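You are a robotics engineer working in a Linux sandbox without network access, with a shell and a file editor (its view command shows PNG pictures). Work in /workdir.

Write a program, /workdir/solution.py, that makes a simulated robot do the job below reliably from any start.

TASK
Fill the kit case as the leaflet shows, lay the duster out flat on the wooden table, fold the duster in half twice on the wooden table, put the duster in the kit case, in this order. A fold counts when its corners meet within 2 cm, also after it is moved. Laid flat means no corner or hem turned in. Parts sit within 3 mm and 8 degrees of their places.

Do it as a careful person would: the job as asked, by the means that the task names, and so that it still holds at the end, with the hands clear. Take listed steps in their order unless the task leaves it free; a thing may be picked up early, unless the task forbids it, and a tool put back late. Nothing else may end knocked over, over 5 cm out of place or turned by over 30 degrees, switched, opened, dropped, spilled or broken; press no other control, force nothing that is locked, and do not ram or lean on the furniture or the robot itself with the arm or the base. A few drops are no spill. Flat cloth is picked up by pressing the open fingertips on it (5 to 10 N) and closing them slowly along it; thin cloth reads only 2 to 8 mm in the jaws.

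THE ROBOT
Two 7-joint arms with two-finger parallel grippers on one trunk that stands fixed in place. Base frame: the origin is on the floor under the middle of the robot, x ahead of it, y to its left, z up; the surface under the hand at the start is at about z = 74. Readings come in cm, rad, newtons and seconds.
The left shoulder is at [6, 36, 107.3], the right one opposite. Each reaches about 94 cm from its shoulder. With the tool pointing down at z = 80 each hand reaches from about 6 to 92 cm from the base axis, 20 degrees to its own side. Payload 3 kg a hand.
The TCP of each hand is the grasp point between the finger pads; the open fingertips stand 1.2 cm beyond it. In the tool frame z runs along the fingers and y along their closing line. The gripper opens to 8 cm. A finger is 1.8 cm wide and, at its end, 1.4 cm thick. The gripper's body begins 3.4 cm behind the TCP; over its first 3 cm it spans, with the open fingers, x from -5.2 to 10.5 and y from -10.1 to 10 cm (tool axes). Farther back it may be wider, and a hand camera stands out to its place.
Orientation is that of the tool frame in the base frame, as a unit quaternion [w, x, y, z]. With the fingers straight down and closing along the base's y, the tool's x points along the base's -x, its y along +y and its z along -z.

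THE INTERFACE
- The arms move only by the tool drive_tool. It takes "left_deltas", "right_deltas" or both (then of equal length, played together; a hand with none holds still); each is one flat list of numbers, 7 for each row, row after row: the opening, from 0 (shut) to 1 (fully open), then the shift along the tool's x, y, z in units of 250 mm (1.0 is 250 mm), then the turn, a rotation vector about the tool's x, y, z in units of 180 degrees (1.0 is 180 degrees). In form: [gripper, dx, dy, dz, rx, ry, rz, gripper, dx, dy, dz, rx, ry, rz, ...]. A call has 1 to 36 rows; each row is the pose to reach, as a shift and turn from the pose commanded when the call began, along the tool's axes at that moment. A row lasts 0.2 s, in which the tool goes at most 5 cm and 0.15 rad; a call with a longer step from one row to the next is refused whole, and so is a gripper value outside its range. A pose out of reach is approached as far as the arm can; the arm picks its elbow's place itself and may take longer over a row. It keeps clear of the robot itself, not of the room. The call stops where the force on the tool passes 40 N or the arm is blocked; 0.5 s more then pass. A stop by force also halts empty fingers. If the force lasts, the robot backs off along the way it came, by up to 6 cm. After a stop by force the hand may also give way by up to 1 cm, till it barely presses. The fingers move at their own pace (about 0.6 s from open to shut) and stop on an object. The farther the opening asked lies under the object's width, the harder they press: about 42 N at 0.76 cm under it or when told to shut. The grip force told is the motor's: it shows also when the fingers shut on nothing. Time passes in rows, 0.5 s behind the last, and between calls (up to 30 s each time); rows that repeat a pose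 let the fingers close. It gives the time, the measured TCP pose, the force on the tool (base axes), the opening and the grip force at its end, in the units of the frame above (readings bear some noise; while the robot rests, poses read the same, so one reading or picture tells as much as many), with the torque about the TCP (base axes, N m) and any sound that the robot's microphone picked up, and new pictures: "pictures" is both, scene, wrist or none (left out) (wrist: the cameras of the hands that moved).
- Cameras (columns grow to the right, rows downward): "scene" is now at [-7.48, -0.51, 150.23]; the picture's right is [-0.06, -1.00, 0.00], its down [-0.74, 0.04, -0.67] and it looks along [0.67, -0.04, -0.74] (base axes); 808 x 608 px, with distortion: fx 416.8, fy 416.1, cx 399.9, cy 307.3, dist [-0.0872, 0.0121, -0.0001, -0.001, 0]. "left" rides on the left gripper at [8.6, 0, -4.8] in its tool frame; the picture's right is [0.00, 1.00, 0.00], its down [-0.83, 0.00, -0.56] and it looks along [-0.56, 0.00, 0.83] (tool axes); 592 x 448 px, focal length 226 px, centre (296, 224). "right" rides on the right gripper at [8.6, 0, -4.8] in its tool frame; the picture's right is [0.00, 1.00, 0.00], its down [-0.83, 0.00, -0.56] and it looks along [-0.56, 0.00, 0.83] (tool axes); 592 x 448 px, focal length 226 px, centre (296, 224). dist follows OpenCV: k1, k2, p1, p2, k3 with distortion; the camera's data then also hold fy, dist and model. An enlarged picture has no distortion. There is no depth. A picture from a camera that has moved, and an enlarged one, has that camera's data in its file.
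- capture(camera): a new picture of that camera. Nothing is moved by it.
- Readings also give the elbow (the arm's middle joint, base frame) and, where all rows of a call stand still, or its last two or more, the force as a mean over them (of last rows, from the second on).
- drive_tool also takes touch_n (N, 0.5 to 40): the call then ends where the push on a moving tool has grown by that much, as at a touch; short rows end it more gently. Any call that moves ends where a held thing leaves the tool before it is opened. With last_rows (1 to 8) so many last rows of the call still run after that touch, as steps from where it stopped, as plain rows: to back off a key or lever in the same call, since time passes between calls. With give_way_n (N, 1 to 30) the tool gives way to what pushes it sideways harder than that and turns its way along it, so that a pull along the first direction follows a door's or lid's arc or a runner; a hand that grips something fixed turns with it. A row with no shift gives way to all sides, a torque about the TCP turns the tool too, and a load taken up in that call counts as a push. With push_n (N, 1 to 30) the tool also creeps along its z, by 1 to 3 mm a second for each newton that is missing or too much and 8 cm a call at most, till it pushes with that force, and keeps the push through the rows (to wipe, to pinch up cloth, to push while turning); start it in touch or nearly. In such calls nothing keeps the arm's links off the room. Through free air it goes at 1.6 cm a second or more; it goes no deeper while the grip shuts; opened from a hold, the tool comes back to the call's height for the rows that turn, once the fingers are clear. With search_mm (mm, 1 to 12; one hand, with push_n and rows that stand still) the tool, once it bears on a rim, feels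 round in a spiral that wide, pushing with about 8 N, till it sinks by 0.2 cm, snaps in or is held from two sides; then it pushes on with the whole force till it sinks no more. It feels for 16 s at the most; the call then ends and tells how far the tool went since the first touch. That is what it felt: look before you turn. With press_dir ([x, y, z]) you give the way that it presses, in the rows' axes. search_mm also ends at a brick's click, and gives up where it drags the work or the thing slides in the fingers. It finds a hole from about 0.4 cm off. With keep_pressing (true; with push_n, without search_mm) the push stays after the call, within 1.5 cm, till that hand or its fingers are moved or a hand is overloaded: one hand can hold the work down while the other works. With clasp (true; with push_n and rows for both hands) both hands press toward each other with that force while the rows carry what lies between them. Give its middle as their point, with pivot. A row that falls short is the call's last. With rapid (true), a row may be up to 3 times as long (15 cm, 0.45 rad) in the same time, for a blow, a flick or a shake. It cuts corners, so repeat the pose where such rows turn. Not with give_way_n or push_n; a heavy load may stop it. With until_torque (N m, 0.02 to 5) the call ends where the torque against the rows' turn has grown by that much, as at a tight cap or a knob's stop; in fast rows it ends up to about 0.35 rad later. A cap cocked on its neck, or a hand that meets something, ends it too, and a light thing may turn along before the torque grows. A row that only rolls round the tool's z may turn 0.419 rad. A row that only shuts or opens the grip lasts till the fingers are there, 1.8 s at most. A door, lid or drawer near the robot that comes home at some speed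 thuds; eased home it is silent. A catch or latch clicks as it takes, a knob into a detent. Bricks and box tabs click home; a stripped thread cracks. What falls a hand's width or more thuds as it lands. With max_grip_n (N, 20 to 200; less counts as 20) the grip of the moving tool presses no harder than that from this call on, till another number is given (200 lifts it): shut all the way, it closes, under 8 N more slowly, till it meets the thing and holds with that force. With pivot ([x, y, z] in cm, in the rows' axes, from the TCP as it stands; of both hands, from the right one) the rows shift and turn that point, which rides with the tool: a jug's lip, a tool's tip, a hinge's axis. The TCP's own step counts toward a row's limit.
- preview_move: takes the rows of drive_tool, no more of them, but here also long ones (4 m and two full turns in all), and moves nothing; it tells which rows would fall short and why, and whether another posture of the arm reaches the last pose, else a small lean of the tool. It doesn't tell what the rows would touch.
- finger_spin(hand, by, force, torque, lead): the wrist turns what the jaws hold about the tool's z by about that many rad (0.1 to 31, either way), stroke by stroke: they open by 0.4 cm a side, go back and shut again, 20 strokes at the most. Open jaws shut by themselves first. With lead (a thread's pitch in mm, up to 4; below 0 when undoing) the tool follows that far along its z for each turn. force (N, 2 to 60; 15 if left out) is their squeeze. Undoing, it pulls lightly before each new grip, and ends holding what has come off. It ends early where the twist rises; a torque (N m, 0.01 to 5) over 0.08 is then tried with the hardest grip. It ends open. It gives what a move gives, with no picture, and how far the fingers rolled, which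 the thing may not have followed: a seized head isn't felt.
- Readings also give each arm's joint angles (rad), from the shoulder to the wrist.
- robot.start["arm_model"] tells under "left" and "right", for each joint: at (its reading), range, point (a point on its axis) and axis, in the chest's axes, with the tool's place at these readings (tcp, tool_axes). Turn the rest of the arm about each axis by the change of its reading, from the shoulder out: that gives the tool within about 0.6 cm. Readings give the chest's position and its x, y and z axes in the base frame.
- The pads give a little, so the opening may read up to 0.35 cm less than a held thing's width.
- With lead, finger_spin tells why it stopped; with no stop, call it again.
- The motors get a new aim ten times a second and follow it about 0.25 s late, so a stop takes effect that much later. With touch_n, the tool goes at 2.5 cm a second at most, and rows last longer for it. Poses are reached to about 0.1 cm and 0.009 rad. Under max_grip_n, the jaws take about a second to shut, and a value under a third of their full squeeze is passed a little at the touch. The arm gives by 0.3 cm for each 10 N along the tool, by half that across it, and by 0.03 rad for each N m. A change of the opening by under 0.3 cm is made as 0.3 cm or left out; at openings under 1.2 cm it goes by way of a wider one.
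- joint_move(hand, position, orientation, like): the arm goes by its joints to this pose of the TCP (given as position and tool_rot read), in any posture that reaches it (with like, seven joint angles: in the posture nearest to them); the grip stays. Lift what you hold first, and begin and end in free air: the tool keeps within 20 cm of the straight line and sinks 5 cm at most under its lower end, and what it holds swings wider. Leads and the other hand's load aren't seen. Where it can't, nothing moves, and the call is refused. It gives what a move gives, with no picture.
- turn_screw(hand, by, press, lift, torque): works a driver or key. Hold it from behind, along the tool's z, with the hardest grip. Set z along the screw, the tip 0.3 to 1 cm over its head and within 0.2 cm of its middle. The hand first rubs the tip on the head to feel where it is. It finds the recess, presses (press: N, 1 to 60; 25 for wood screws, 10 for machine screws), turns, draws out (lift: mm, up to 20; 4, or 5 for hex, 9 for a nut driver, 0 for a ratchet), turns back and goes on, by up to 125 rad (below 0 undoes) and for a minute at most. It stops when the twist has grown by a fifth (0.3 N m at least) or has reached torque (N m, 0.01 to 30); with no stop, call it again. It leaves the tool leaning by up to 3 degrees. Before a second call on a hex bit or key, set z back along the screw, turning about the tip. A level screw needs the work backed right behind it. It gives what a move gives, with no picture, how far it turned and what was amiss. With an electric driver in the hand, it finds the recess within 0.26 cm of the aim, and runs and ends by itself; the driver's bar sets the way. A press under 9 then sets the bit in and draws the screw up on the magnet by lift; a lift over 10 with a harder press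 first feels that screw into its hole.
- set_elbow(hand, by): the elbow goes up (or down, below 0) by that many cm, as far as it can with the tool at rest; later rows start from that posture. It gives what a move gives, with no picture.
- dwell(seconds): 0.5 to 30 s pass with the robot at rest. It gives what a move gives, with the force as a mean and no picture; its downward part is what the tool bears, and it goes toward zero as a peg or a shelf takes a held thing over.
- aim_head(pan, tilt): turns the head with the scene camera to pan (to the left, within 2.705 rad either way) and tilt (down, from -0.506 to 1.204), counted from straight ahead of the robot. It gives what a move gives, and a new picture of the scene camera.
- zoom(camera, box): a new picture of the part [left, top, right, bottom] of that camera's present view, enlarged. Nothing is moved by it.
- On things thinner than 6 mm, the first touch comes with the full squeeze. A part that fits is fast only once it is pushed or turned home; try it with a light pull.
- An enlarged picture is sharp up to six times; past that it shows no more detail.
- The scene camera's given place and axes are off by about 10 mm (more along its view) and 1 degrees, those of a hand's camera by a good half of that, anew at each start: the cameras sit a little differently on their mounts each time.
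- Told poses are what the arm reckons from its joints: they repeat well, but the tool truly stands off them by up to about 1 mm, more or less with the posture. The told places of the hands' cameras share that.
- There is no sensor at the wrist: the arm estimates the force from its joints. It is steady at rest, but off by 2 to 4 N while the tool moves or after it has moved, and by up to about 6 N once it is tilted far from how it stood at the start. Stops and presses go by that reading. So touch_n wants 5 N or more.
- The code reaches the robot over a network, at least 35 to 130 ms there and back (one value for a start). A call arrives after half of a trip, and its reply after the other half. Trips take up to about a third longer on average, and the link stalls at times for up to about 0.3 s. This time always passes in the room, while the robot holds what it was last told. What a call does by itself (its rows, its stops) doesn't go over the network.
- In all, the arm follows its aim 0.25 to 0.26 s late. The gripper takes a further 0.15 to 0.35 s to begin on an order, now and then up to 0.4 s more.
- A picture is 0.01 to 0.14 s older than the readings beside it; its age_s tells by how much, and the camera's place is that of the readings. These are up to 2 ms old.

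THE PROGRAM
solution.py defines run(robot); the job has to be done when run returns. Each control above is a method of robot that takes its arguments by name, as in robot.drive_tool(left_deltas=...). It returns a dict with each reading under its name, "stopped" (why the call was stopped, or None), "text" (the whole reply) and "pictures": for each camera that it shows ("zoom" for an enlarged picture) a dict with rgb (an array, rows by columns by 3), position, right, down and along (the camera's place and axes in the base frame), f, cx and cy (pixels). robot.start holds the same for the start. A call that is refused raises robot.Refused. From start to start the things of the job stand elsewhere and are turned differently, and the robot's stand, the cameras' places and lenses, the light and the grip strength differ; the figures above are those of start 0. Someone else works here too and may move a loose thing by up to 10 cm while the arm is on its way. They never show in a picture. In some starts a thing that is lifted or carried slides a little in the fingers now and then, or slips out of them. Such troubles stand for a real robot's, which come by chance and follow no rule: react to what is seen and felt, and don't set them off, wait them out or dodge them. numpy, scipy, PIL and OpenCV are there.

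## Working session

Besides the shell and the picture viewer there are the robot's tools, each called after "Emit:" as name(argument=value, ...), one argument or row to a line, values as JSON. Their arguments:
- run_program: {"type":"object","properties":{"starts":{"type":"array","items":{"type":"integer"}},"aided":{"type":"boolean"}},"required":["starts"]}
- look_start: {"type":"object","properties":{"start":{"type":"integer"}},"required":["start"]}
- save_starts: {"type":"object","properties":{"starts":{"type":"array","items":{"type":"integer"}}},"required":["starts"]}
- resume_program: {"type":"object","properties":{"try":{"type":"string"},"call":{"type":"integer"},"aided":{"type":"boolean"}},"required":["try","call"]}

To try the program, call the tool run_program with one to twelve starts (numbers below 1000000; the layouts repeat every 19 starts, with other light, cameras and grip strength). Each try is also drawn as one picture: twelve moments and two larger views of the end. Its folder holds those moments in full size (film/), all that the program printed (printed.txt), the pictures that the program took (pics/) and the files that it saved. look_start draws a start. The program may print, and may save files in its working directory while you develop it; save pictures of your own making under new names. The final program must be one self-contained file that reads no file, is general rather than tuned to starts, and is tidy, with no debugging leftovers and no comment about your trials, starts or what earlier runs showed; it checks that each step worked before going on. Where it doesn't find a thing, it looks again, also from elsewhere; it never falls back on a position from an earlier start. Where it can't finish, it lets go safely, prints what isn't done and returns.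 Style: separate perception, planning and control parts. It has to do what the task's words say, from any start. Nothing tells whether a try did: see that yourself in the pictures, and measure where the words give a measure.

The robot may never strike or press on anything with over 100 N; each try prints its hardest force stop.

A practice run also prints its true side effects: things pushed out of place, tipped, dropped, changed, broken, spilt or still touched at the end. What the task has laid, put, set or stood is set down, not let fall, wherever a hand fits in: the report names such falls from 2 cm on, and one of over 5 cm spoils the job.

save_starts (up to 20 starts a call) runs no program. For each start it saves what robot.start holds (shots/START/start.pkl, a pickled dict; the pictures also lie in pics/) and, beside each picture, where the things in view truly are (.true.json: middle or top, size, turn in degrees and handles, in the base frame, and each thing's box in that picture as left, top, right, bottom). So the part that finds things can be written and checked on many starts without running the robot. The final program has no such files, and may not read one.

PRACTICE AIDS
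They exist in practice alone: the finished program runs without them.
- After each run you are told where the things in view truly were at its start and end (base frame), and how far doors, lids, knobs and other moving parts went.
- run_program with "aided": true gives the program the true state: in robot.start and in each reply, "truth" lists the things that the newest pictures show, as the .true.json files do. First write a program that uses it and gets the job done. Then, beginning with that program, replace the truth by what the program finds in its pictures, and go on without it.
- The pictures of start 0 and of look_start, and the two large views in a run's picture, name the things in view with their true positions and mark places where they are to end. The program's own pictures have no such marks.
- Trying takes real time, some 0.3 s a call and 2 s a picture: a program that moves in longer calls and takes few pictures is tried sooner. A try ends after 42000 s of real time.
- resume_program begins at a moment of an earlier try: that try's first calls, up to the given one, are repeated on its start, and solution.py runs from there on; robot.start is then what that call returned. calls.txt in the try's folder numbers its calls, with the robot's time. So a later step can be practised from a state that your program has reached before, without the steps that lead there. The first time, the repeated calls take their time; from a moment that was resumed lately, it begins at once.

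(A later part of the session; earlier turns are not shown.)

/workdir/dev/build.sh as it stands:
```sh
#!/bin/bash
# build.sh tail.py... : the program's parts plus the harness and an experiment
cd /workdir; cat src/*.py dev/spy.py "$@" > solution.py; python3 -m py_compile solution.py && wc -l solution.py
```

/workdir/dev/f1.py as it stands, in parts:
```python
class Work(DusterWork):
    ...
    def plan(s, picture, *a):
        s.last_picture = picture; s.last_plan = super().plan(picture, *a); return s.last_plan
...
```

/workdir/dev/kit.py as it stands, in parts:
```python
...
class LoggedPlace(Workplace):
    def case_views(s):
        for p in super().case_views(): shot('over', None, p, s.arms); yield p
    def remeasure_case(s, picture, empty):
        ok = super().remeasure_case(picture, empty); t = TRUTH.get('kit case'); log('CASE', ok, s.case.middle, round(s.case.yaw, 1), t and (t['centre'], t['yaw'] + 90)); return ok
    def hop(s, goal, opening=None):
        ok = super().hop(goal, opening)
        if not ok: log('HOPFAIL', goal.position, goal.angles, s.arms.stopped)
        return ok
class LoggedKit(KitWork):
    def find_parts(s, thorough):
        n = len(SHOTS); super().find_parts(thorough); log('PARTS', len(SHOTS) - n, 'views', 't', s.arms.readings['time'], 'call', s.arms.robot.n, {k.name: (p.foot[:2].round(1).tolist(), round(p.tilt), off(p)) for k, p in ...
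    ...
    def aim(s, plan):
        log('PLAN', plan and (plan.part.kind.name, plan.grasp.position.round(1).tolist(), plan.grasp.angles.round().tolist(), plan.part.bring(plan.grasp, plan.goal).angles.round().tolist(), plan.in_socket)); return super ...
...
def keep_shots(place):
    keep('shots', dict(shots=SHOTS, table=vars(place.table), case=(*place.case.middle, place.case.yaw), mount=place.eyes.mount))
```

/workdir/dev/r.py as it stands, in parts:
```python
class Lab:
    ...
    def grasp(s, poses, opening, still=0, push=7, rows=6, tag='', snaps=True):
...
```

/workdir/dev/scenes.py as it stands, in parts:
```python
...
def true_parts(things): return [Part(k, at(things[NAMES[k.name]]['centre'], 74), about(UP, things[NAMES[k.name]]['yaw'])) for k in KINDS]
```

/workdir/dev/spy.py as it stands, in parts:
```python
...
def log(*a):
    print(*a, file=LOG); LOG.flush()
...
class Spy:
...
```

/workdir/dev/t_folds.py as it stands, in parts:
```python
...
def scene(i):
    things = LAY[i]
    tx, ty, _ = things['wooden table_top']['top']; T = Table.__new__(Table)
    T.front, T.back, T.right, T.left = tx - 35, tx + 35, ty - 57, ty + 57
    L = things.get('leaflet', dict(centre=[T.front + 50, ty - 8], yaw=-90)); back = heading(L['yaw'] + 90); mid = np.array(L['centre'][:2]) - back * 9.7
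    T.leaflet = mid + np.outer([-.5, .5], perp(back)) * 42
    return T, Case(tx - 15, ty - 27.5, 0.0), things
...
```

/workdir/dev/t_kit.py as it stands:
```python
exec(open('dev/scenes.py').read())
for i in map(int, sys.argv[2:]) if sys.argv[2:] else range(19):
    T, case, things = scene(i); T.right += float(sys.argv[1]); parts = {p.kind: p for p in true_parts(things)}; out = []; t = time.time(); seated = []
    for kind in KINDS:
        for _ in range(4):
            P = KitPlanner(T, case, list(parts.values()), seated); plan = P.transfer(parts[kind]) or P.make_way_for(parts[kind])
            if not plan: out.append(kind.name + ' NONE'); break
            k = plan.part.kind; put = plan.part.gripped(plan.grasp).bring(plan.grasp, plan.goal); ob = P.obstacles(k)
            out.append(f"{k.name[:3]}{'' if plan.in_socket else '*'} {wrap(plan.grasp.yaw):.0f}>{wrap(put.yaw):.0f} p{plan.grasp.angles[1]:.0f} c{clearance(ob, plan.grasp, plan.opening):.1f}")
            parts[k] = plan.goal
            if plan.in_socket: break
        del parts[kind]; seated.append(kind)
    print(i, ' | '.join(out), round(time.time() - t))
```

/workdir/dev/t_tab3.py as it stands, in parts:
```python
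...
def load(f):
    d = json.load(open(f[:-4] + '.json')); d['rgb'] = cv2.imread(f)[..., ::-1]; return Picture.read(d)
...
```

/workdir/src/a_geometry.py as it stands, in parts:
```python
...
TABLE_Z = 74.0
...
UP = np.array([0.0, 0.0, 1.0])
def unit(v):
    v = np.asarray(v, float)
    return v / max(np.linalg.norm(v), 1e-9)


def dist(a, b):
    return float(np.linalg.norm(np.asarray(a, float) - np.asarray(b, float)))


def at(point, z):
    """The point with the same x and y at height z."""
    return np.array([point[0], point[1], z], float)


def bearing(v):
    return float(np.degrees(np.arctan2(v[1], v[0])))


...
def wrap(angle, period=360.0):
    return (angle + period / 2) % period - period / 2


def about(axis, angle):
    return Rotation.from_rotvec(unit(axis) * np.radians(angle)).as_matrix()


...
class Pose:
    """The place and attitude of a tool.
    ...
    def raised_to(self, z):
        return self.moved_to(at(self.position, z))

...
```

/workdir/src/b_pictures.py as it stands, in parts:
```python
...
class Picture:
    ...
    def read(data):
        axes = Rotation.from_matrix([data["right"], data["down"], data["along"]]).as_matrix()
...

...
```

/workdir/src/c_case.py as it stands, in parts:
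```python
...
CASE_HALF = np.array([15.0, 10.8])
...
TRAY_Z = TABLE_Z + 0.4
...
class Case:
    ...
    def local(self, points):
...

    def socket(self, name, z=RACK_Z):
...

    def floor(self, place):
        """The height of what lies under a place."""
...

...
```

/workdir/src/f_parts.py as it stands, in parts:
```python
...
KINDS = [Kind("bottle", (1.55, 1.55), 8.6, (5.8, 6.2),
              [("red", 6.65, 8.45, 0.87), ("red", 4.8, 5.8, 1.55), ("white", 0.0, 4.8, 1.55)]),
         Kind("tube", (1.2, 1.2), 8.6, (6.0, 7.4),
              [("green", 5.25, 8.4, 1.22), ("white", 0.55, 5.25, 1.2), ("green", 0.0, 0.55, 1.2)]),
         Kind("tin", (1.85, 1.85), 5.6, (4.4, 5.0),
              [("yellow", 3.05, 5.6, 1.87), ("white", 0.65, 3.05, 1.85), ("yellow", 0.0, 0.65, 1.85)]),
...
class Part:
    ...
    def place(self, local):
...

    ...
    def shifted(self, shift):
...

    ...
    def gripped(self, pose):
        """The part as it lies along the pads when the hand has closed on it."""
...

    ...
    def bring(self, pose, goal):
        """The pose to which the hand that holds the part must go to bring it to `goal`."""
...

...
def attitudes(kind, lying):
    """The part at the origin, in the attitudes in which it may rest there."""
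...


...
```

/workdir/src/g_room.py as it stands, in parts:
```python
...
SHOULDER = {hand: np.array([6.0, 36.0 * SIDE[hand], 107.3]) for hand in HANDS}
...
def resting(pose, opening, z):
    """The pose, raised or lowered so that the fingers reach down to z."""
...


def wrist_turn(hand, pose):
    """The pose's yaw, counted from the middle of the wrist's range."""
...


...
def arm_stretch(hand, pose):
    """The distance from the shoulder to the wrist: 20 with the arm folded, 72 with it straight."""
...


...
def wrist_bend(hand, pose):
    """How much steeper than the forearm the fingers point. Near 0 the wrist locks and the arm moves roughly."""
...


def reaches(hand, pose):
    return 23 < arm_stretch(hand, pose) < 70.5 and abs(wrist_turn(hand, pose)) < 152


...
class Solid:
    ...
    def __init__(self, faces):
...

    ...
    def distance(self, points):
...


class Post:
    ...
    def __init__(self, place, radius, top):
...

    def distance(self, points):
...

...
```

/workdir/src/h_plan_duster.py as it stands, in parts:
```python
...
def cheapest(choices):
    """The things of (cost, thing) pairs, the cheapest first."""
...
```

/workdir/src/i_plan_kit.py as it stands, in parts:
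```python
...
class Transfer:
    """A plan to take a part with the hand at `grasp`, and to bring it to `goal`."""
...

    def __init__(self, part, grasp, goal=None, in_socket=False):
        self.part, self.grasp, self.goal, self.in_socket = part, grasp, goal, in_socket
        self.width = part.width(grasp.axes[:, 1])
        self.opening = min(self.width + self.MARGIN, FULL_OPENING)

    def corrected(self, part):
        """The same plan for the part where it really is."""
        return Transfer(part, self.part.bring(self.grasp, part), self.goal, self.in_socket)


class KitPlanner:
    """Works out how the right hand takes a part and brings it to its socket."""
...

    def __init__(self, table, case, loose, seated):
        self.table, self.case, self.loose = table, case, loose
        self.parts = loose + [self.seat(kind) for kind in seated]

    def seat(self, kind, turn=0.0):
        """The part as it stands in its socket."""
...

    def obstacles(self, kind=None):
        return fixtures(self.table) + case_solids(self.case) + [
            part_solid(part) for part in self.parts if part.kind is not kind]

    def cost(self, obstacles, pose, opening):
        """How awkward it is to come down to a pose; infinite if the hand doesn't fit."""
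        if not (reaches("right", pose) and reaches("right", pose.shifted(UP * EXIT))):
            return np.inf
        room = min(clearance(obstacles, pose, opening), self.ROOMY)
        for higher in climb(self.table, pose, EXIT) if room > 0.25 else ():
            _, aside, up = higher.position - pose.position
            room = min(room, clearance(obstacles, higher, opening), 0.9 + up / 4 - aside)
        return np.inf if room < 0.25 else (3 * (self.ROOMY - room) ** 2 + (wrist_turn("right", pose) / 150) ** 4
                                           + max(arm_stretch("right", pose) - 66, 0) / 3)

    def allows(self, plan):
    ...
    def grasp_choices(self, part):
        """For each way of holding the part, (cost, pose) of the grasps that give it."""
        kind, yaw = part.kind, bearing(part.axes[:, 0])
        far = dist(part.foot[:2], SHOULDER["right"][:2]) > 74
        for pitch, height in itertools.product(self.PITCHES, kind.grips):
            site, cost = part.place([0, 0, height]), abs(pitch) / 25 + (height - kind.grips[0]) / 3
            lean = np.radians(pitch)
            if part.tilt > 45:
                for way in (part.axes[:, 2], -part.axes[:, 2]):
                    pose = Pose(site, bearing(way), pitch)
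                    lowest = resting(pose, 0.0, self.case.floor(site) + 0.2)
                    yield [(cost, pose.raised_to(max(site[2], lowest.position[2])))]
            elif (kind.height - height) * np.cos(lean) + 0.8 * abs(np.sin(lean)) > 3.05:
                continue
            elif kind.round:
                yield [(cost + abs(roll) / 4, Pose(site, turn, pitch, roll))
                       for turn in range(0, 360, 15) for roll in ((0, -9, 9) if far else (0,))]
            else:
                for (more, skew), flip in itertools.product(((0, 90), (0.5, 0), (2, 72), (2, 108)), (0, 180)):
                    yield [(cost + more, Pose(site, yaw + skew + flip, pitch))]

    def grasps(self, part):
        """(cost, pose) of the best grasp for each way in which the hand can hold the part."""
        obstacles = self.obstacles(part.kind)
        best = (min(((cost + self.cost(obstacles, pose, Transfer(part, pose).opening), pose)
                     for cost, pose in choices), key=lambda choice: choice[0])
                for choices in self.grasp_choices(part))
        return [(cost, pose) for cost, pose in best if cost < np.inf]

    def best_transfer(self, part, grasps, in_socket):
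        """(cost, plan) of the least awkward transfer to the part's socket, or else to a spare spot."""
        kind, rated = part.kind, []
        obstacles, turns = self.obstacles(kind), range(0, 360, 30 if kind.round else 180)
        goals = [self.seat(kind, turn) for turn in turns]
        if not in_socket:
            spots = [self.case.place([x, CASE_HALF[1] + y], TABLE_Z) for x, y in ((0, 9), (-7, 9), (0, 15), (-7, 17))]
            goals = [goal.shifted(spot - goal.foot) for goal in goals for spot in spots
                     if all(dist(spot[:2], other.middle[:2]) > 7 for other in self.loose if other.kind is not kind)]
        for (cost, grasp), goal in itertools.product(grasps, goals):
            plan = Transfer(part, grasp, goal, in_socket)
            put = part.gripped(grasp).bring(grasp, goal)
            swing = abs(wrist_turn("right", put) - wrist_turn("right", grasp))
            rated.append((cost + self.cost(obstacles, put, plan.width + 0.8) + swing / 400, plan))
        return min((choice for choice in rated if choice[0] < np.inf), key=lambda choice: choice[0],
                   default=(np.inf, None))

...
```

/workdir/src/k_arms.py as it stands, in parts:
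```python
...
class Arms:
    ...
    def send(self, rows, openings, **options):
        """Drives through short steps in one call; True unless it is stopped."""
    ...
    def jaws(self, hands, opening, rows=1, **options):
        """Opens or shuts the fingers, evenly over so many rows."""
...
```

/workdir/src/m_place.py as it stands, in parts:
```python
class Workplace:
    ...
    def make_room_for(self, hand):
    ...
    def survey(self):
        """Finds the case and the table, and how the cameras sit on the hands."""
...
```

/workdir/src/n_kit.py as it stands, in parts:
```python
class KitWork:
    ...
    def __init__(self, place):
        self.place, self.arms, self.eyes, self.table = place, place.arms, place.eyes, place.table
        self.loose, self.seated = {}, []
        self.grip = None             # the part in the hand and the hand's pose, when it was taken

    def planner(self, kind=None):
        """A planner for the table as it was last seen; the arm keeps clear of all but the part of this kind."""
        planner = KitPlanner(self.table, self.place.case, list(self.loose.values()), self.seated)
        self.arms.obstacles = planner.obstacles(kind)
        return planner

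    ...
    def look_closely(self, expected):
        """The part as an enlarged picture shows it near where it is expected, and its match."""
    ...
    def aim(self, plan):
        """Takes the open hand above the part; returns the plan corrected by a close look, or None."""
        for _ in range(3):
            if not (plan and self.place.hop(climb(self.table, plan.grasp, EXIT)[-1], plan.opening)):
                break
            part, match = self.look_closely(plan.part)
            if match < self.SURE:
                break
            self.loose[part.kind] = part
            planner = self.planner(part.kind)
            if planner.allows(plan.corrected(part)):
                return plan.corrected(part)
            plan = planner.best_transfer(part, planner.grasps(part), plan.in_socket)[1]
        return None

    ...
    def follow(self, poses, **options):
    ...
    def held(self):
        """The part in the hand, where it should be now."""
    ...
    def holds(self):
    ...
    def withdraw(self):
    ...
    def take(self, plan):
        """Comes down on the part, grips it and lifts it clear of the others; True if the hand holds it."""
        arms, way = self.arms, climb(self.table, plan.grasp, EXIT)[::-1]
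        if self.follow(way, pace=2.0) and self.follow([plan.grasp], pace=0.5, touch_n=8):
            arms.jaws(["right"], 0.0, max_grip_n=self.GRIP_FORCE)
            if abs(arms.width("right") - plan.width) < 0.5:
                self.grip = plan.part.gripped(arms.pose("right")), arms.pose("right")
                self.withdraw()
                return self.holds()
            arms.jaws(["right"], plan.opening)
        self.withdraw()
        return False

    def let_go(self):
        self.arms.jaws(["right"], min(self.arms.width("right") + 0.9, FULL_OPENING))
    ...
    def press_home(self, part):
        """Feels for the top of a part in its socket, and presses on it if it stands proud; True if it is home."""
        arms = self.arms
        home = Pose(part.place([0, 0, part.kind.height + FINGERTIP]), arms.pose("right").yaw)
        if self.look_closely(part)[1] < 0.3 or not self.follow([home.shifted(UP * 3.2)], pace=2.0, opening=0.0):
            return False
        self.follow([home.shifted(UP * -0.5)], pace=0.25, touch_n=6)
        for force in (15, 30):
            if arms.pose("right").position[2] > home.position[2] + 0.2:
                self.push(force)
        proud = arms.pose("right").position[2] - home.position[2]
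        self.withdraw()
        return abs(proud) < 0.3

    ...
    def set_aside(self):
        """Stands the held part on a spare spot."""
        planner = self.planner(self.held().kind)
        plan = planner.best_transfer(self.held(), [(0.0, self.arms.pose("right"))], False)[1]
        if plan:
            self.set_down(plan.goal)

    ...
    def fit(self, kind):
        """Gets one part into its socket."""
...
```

```bash
cd /workdir && python3 - <<'EOF'
def sub(path, a, b):
    s = open(path).read(); assert s.count(a) == 1, (path, a, s.count(a)); open(path, 'w').write(s.replace(a, b))
sub('src/g_room.py', '''def reaches(hand, pose):''', '''def strain(hand, pose):
    """How awkward a pose is for the arm: 0 when it is easy, a few when it is barely possible."""
    return ((wrist_turn(hand, pose) / 140) ** 4 + max(arm_stretch(hand, pose) - 66, 0) / 3
            + np.clip(18 - wrist_bend(hand, pose), 0, 30) / 9)


def reaches(hand, pose):''')
sub('src/i_plan_kit.py', '''        return np.inf if room < 0.25 else (3 * (self.ROOMY - room) ** 2 + (wrist_turn("right", pose) / 150) ** 4
                                           + max(arm_stretch("right", pose) - 66, 0) / 3)
''', '''        tried = sum(dist(pose.position, other.position) < 1 and dist(pose.axes, other.axes) < 0.1
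                    for other in self.failed)
        return np.inf if room < 0.25 else 3 * (self.ROOMY - room) ** 2 + strain("right", pose) + 4 * tried
''')
sub('src/i_plan_kit.py', '''    def __init__(self, table, case, loose, seated):
        self.table, self.case, self.loose = table, case, loose
''', '''    def __init__(self, table, case, loose, seated, failed):
        self.table, self.case, self.loose, self.failed = table, case, loose, failed
''')
sub('src/i_plan_kit.py', '''        far = dist(part.foot[:2], SHOULDER["right"][:2]) > 74
''', '''        rolls = (0,) if 46 < dist(part.foot[:2], SHOULDER["right"][:2]) < 74 else (0, -9, 9)
''')
sub('src/i_plan_kit.py', '''for turn in range(0, 360, 15) for roll in ((0, -9, 9) if far else (0,))]''', '''for turn in range(0, 360, 15) for roll in rolls]''')
sub('src/i_plan_kit.py', '''            site, cost = part.place([0, 0, height]), abs(pitch) / 25 + (height - kind.grips[0]) / 3
            lean = np.radians(pitch)
            if part.tilt > 45:
                for way in (part.axes[:, 2], -part.axes[:, 2]):
                    pose = Pose(site, bearing(way), pitch)
                    lowest = resting(pose, 0.0, self.case.floor(site) + 0.2)
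                    yield [(cost, pose.raised_to(max(site[2], lowest.position[2])))]
            elif (kind.height - height) * np.cos(lean) + 0.8 * abs(np.sin(lean)) > 3.05:
''', '''            site, cost = part.place([0, 0, height]), abs(pitch) / 25 + (height - kind.grips[0]) / 3
            lean = np.radians(pitch)
            if (kind.height - height) * np.cos(lean) + 0.8 * abs(np.sin(lean)) > 3.05:
''')
sub('src/i_plan_kit.py', '''        """For each way of holding the part, (cost, pose) of the grasps that give it."""''', '''        """For each way of holding a standing part, (cost, pose) of the grasps that give it."""''')
sub('src/i_plan_kit.py', '''    def grasps(self, part):
        """(cost, pose) of the best grasp for each way in which the hand can hold the part."""
        obstacles = self.obstacles(part.kind)
        best = (min(((cost + self.cost(obstacles, pose, Transfer(part, pose).opening), pose)
                     for cost, pose in choices), key=lambda choice: choice[0])
                for choices in self.grasp_choices(part))
''', '''    def lying_choices(self, part):
        """The same for a part that lies. A hand that leans toward its top can stand it up."""
        kind, yaw = part.kind, bearing(part.axes[:, 2])
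        heights = (kind.height - 1.2, kind.height - 2.4, kind.height / 2)
        for pitch, height, flip in itertools.product((0, -12, -20, 14, 28, 44), heights, (0, 180)):
            site = part.place([0, 0, height])
            poses = [Pose(site, yaw + flip + skew, pitch) for skew in (0, -18, 18)]
            yield [(abs(pitch) / 50 + abs(wrap(pose.yaw - yaw, 180)) / 9,
                    max(pose, resting(pose, 0.0, self.case.floor(site) + 0.2), key=lambda pose: pose.position[2]))
                   for pose in poses]

    def grasps(self, part):
        """(cost, pose) of the best grasp for each way in which the hand can hold the part."""
        obstacles = self.obstacles(part.kind)
        best = (min(((cost + self.cost(obstacles, pose, Transfer(part, pose).opening), pose)
                     for cost, pose in choices), key=lambda choice: choice[0])
                for choices in (self.lying_choices if part.tilt > 45 else self.grasp_choices)(part))
''')
sub('src/n_kit.py', '''        self.loose, self.seated = {}, []
''', '''        self.loose, self.seated = {}, []
        self.failed = []             # grasps that didn't bring up their part
''')
sub('src/n_kit.py', '''list(self.loose.values()), self.seated)''', '''list(self.loose.values()), self.seated, self.failed)''')
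sub('src/n_kit.py', '''        if self.follow(way, pace=2.0) and self.follow([plan.grasp], pace=0.5, touch_n=8):
            arms.jaws''', '''        if self.follow(way, pace=2.0):
            self.follow([plan.grasp], pace=0.5, touch_n=8)
        if dist(arms.pose("right").position, plan.grasp.position) < 1.0:
            arms.jaws''')
sub('src/n_kit.py', '''            arms.jaws(["right"], plan.opening)
        self.withdraw()
        return False
''', '''            arms.jaws(["right"], plan.opening)
        self.failed.append(plan.grasp)
        self.withdraw()
        return False
''')
sub('src/n_kit.py', '''        if self.look_closely(part)[1] < 0.3 or not self.follow([home.shifted(UP * 3.2)], pace=2.0, opening=0.0):
            return False
''', '''        if not self.follow([home.shifted(UP * 3.2)], pace=2.0, opening=0.0):
            return False
''')
sub('src/n_kit.py', '''            if arms.pose("right").position[2] > home.position[2] + 0.2:
''', '''            if 0.2 < arms.pose("right").position[2] - home.position[2] < 2.0:
''')
EOF
cat dev/scenes.py; python3 - <<'EOF'
import pickle
L = pickle.load(open('/workdir/dev/layouts.pkl','rb'))
for i in range(19):
    t = L[i] if not isinstance(L, dict) or i in L else None
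    print(i, type(t), list(t)[:12] if isinstance(t, dict) else str(t)[:200]); break
EOF
```

```text
exec(open('dev/t_folds.py').read().split("if __name__")[0])
NAMES = dict(bottle='contact fluid bottle', tube='swab tube', tin='polish tin', brush='dust brush', cartridge='cleaning cartridge')
def true_parts(things): return [Part(k, at(things[NAMES[k.name]]['centre'], 74), about(UP, things[NAMES[k.name]]['yaw'])) for k in KINDS]
0 <class 'dict'> ['contact fluid bottle', 'swab tube', 'polish tin', 'dust brush', 'cleaning cartridge', 'duster', 'wooden table_top', 'kit case_top', 'leaflet', 'kit case']
```

```bash
cd /workdir && python3 - <<'EOF'
def sub(path, a, b):
    s = open(path).read(); assert s.count(a) == 1, (path, a, s.count(a)); open(path, 'w').write(s.replace(a, b))
s = open('src/i_plan_kit.py').read()
i = s.index('    def best_transfer(')
s = s[:i] + '''    def spare_goals(self, part, lying=False):
        """The part at each free spot beside the case, in the attitudes in which it may be left there."""
        kind = part.kind
        spots = [self.case.place([x, CASE_HALF[1] + y], TABLE_Z) for x, y in ((0, 9), (-7, 9), (0, 15), (-7, 17))]
        spots = [spot for spot in spots
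                 if all(dist(spot[:2], other.middle[:2]) > 7 for other in self.loose if other.kind is not kind)]
        if lying:
            turned = [part.turned(about(UP, yaw - bearing(part.axes[:, 2])), part.middle) for yaw in (0, 30)]
            return [goal.shifted(spot + UP * (part.middle[2] - self.case.floor(part.middle)) - goal.middle)
                    for goal in turned for spot in spots[2:]]
        return [goal.shifted(spot - goal.foot) for goal in self.seats(kind) for spot in spots]

    def best_transfer(self, part, grasps, goals):
        """(cost, plan) of the least awkward transfer to one of the goals."""
        obstacles, best = self.obstacles(part.kind), (np.inf, None)
        for (cost, grasp), goal in itertools.product(sorted(grasps, key=lambda choice: choice[0]), goals):
            plan, put = Transfer(part, grasp, goal), part.gripped(grasp).bring(grasp, goal)
            cost += abs(wrist_turn("right", put) - wrist_turn("right", grasp)) / 400
            if cost < best[0]:
                best = min(best, (cost + self.cost(obstacles, put, plan.width + 0.8), plan), key=lambda pair: pair[0])
        return best

    def transfer(self, part):
        """The plan that brings the part to its socket, or else to a spot where it is easier to take."""
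        grasps = self.grasps(part)
        cost, plan = self.best_transfer(part, grasps, self.seats(part.kind) if part.tilt < 45 else [])
        other_cost, other = self.best_transfer(part, grasps, self.spare_goals(part) if cost > 5 else [])
        if other_cost + 3 < cost:
            return other
        return plan or self.best_transfer(part, grasps, self.spare_goals(part, True) if part.tilt > 45 else [])[1]

    def make_way_for(self, part):
        """The plan that takes the nearest neighbour of a part that is hemmed in to a spare spot, or None."""
        neighbours = cheapest((dist(other.middle, part.middle), other) for other in self.loose if other is not part)
        return next(filter(None, (self.best_transfer(other, self.grasps(other), self.spare_goals(other))[1]
                                  for other in neighbours if dist(other.middle, part.middle) < 16)), None)
'''
open('src/i_plan_kit.py', 'w').write(s)
sub('src/i_plan_kit.py', '''    def obstacles(self, kind=None):''', '''    def seats(self, kind):
        return [self.seat(kind, turn) for turn in range(0, 360, 30 if kind.round else 180)]

    def obstacles(self, kind=None):''')
sub('src/i_plan_kit.py', '''    def __init__(self, part, grasp, goal=None, in_socket=False):
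        self.part, self.grasp, self.goal, self.in_socket = part, grasp, goal, in_socket
''', '''    def __init__(self, part, grasp, goal=None):
        self.part, self.grasp, self.goal = part, grasp, goal
        self.in_socket = goal is not None and goal.tilt < 45 and goal.foot[2] > TRAY_Z + 0.5
''')
sub('src/i_plan_kit.py', '''self.part.bring(self.grasp, part), self.goal, self.in_socket)''', '''self.part.bring(self.grasp, part), self.goal)''')
sub('src/n_kit.py', '''            plan = planner.best_transfer(part, planner.grasps(part), plan.in_socket)[1]
''', '''            plan = planner.transfer(part) if plan.in_socket else planner.best_transfer(
                part, planner.grasps(part), [plan.goal])[1]
''')
sub('src/n_kit.py', '''planner.best_transfer(self.held(), [(0.0, self.arms.pose("right"))], False)[1]''', '''planner.best_transfer(self.held(), [(0.0, self.arms.pose("right"))], planner.spare_goals(self.held()))[1]''')
EOF
sed -i 's/KitPlanner(T, case, list(parts.values()), seated)/KitPlanner(T, case, list(parts.values()), seated, [])/' dev/t_kit.py
cat > dev/t_lie.py <<'EOF'
exec(open('dev/scenes.py').read())
rng = np.random.default_rng(int(sys.argv[1])); res = []
for n in range(int(sys.argv[2])):
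    i = rng.integers(19); T, case, things = scene(i); T.right += .15; ps = true_parts(things); k = rng.integers(5); kind = KINDS[k]
    d = np.array(things['duster']['centre'])[:2]
    while True:
        s = rng.random() ** 1.5; mid = ps[k].foot[:2] * (1 - s) + case.socket(kind.name)[:2] * s + rng.normal(0, 4, 2)
        p = attitudes(kind, True)[rng.integers(30)]; p = p.shifted(at(mid - p.middle[:2], case.floor(mid)))
        P = KitPlanner(T, case, ps[k + 1:] + [p], KINDS[:k], [])
        pts = p.place([[0, 0, z] for z in np.linspace(0, kind.height, 6)])
        if min(o.distance(pts) for o in P.obstacles(kind)) > kind.half[0] + .1 and T.holds(pts, 1).all(): break
    parts = {q.kind: q for q in ps[k + 1:] + [p]}; out = []; t = time.time()
    for _ in range(5):
        P = KitPlanner(T, case, list(parts.values()), KINDS[:k], []); plan = P.transfer(parts[kind]) or P.make_way_for(parts[kind])
        if not plan: out.append('NONE'); break
        put = plan.part.gripped(plan.grasp).bring(plan.grasp, plan.goal)
        out.append(f"{plan.part.kind.name[:3]}{'' if plan.in_socket else '*' if plan.goal.tilt < 45 else '_'} p{plan.grasp.angles[1]:.0f}>{put.angles[1]:.0f}"); parts[plan.part.kind] = plan.goal
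        if plan.in_socket: break
    res.append(bool(plan and plan.in_socket))
    if not res[-1] or n < 6: print(i, kind.name, 'wall', round(p.middle[1] - T.right, 1), 'case', case.local(p.middle).round(), 'dir', round(bearing(p.axes[:, 2])), out, round(time.time() - t, 1))
print(np.mean(res))
EOF
(python3 dev/t_lie.py 0 60 > /tmp/a.txt &  python3 dev/t_kit.py 0.3 | cut -c1-200; wait; cat /tmp/a.txt)
```

```text
0 bot -105>-12 p-8 c1.2 | tub 45>103 p10 c2.8 | tin -105>68 p-8 c2.0 | bru -75>101 p0 c2.4 | car 101>72 p0 c2.5 7
1 bot 60>87 p0 c1.6 | tub -90>100 p-15 c1.4 | tin -105>90 p-8 c1.4 | bru -75>97 p0 c2.3 | car -102>90 p-8 c1.5 4
2 bot -75>-3 p0 c2.6 | tub -90>97 p-22 c1.8 | tin 30>87 p-8 c4.4 | bru -90>85 p-15 c1.6 | car -78>72 p-22 c0.7 8
3 bot -105>-15 p-8 c0.7 | tub 45>90 p0 c3.0 | tin* 30>104 p-30 c2.3 | tin 75>75 p-8 c4.2 | bru -90>92 p-8 c2.0 | car -103>108 p-15 c1.0 7
4 bot -105>-19 p-8 c0.9 | tub -75>82 p0 c2.4 | tin -105>97 p-8 c1.7 | bru 60>90 p0 c2.6 | car* -99>-180 p-8 c3.1 | car 90>90 p0 c6.5 9
5 bot -90>-89 p-30 c0.9 | tub -75>86 p0 c3.0 | tin -75>79 p-8 c1.4 | bru -90>101 p-8 c3.4 | car* -70>-180 p-15 c1.1 | car 90>90 p0 c6.5 8
6 bot -105>-45 p-22 c0.6 | tub -90>87 p-15 c1.5 | tin -90>60 p-15 c1.4 | bru 60>76 p0 c2.6 | car -29>90 p0 c1.1 5
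7 bot 15>19 p-15 c1.5 | tub -30>89 p-15 c1.6 | tin -75>71 p-15 c1.4 | bru 60>85 p0 c2.0 | car -78>72 p-30 c1.6 7
8 bot -75>-14 p-8 c0.8 | tub -75>83 p-8 c3.2 | tin 45>68 p-8 c2.8 | bru -75>78 p0 c2.0 | car* -95>0 p0 c3.8 | car 90>90 p0 c5.1 7
9 bot -105>-48 p-22 c1.2 | tub 30>101 p0 c1.9 | tin 60>97 p-8 c1.8 | bru 75>81 p0 c1.8 | car* 50>108 p32 c0.9 | car 90>90 p0 c6.5 7
10 bot -75>-8 p0 c1.6 | tub 45>99 p0 c2.2 | tin -75>83 p-8 c0.6 | bru -75>82 p-15 c1.5 | car -10>90 p0 c1.9 4
11 bot -75>-11 p0 c1.5 | tub 90>79 p-8 c2.5 | tin -90>64 p-15 c0.8 | bru -75>99 p0 c2.9 | car 53>90 p0 c3.7 7
12 bot 45>76 p10 c1.9 | tub 45>86 p0 c1.9 | tin 60>73 p-8 c2.5 | bru -90>88 p0 c1.3 | car 129>90 p0 c1.2 7
13 bot -90>-55 p-8 c1.6 | tub -90>81 p-22 c0.9 | tin -75>70 p-8 c2.5 | bru 60>91 p0 c2.0 | car 104>90 p-15 c0.7 4
14 bot 30>57 p-15 c1.5 | tub -75>78 p0 c2.7 | tin -75>63 p-15 c1.0 | bru -75>97 p0 c2.2 | car -90>72 p-30 c1.7 5
15 bot 135>130 p0 c1.6 | tub 45>81 p0 c2.2 | tin -90>75 p-8 c1.2 | bru 60>95 p0 c1.8 | car* 66>90 p44 c1.6 | car 90>90 p0 c5.1 6
16 bot 15>25 p-8 c1.4 | tub 45>95 p0 c2.8 | tin -90>72 p-8 c2.7 | bru -105>88 p0 c1.3 | car 25>-90 p20 c1.4 7
17 bot 45>49 p0 c2.6 | tub 75>88 p-8 c1.8 | tin -90>70 p-15 c1.1 | bru 75>85 p0 c1.9 | car -93>90 p0 c4.2 7
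18 bot -105>-17 p-15 c0.7 | tub -75>76 p0 c2.8 | tin -60>88 p-8 c2.1 | bru -75>98 p-15 c1.6 | car* -106>0 p-8 c1.7 | car 90>90 p0 c5.1 4
16 brush wall 13.6 case [  4. -16.] dir 150 ['bru* p-12>78', 'bru p0>0'] 2.9
0 tube wall 10.2 case [ 20. -19.] dir 54 ['tub* p-12>78', 'tub p0>0'] 3.0
9 brush wall 31.1 case [17.  2.] dir -78 ['NONE'] 0.2
1 tube wall 25.6 case [ 1. -4.] dir 54 ['tub_ p0>0', 'tub* p0>90', 'tub p0>0'] 4.9
3 bottle wall 9.3 case [  8. -20.] dir 42 ['bot_ p0>0', 'bot* p0>90', 'bot p0>0'] 4.4
15 tube wall 28.8 case [20. -1.] dir 78 ['tub* p0>90', 'tub p-8>-8'] 5.8
12 bottle wall 10.9 case [  5. -18.] dir 162 ['bru* p0>0', 'car* p10>10', 'tub* p10>10', 'NONE'] 6.4
7 bottle wall 24.0 case [24. -5.] dir -102 ['tub* p-15>-15', 'NONE'] 2.2
17 bottle wall 21.0 case [32. -8.] dir 6 ['car* p10>10', 'NONE'] 0.6
11 tin wall 7.0 case [  6. -22.] dir 54 ['bru* p0>0', 'NONE'] 1.6
12 bottle wall 9.6 case [  9. -20.] dir 174 ['car* p0>0', 'bru* p0>0', 'tub* p10>10', 'NONE'] 5.4
13 cartridge wall 23.2 case [18. -6.] dir -90 ['NONE'] 0.1
1 tube wall 14.9 case [ 10. -14.] dir 18 ['car* p-8>-8', 'bru* p0>0', 'NONE'] 1.7
1 tube wall 14.4 case [ -5. -15.] dir 162 ['bru* p0>0', 'tin* p-8>-8', 'car* p-8>-8', 'NONE'] 2.6
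14 brush wall 14.7 case [  0. -15.] dir 18 ['NONE'] 0.1
14 cartridge wall 8.2 case [ 17. -21.] dir 6 ['NONE'] 0.1
10 tin wall 22.9 case [-2. -6.] dir -6 ['car* p0>0', 'NONE'] 1.0
6 tin wall 8.7 case [  1. -21.] dir -162 ['bru* p0>0', 'NONE'] 1.5
9 cartridge wall 5.6 case [ -3. -24.] dir -18 ['NONE'] 0.1
9 bottle wall 5.2 case [ 25. -24.] dir -150 ['tub* p0>0', 'NONE'] 3.3
0.75<string>:1441: UserWarning: Gimbal lock detected. Setting third angle to zero since it is not possible to uniquely determine all angles.
/workdir/dev/t_lie.py:16: UserWarning: Gimbal lock detected. Setting third angle to zero since it is not possible to uniquely determine all angles.
  put = plan.part.gripped(plan.grasp).bring(plan.grasp, plan.goal)
```

```bash
cd /workdir && python3 - <<'EOF'
def sub(path, a, b):
    s = open(path).read(); assert s.count(a) == 1, (path, a, s.count(a)); open(path, 'w').write(s.replace(a, b))
sub('src/i_plan_kit.py', '''            plan, put = Transfer(part, grasp, goal), part.gripped(grasp).bring(grasp, goal)
            cost +=''', '''            if part.gripped(grasp).axes[:, 2] @ -grasp.axes[:, 2] < 0.3 and goal.tilt < 45:
                continue             # the hand would have to lie level
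            plan, put = Transfer(part, grasp, goal), part.gripped(grasp).bring(grasp, goal)
            cost +=''')
sub('src/i_plan_kit.py', '(0, -12, -20, 14, 28, 44)', '(0, -20, 20, 32, 44)')
EOF
cat > dev/k3.py <<'EOF'
def run(robot):
    robot = Spy(robot)
    try:
        place = LoggedPlace(robot); place.survey(); log('SURVEY', robot.time); W = LoggedKit(place); arms = place.arms
        rng = np.random.default_rng(int(abs(robot.start['left_position'][0]) * 100)); kind = KINDS[rng.choice([0, 0, 1, 1, 2, 3, 4])]
        place.make_room_for('right'); W.planner(); W.find_parts(False); P = W.planner(); part = W.loose[kind]
        plan = W.aim(P.transfer(part) or P.make_way_for(part))
        if plan and W.take(plan):
            kind = plan.part.kind; s = rng.uniform(.25, .6); now = arms.pose('right'); spot = now.position[:2] * (1 - s) + (place.case.middle + [6, 12]) * s
            place.hop(Pose(at(spot, 92), now.yaw, 0)); p = arms.pose('right'); way = at(unit(place.case.middle + [6, 12] - spot), 0)
            arms.send([{'right': p.shifted(way * k * 1.5).turned([0, 1, 0], 5 * k)} for k in range(1, 7)], [{'right': 0}] * 2 + [{'right': 8}] * 4); W.grip = None
            log('DROPPED', kind.name); W.fit(kind); print('done', robot.time)
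        for p in place.case_views(): place.remeasure_case(p, []); break
    except Unfinished as e: print('unfinished', e)
    except Exception: log(traceback.format_exc()); print('crashed')
    keep_shots(place)
EOF
python3 dev/t_lie.py 0 40 | tail -1; dev/build.sh dev/work.py dev/kit.py dev/k3.py
```

```text
0.75
2303 solution.py
```

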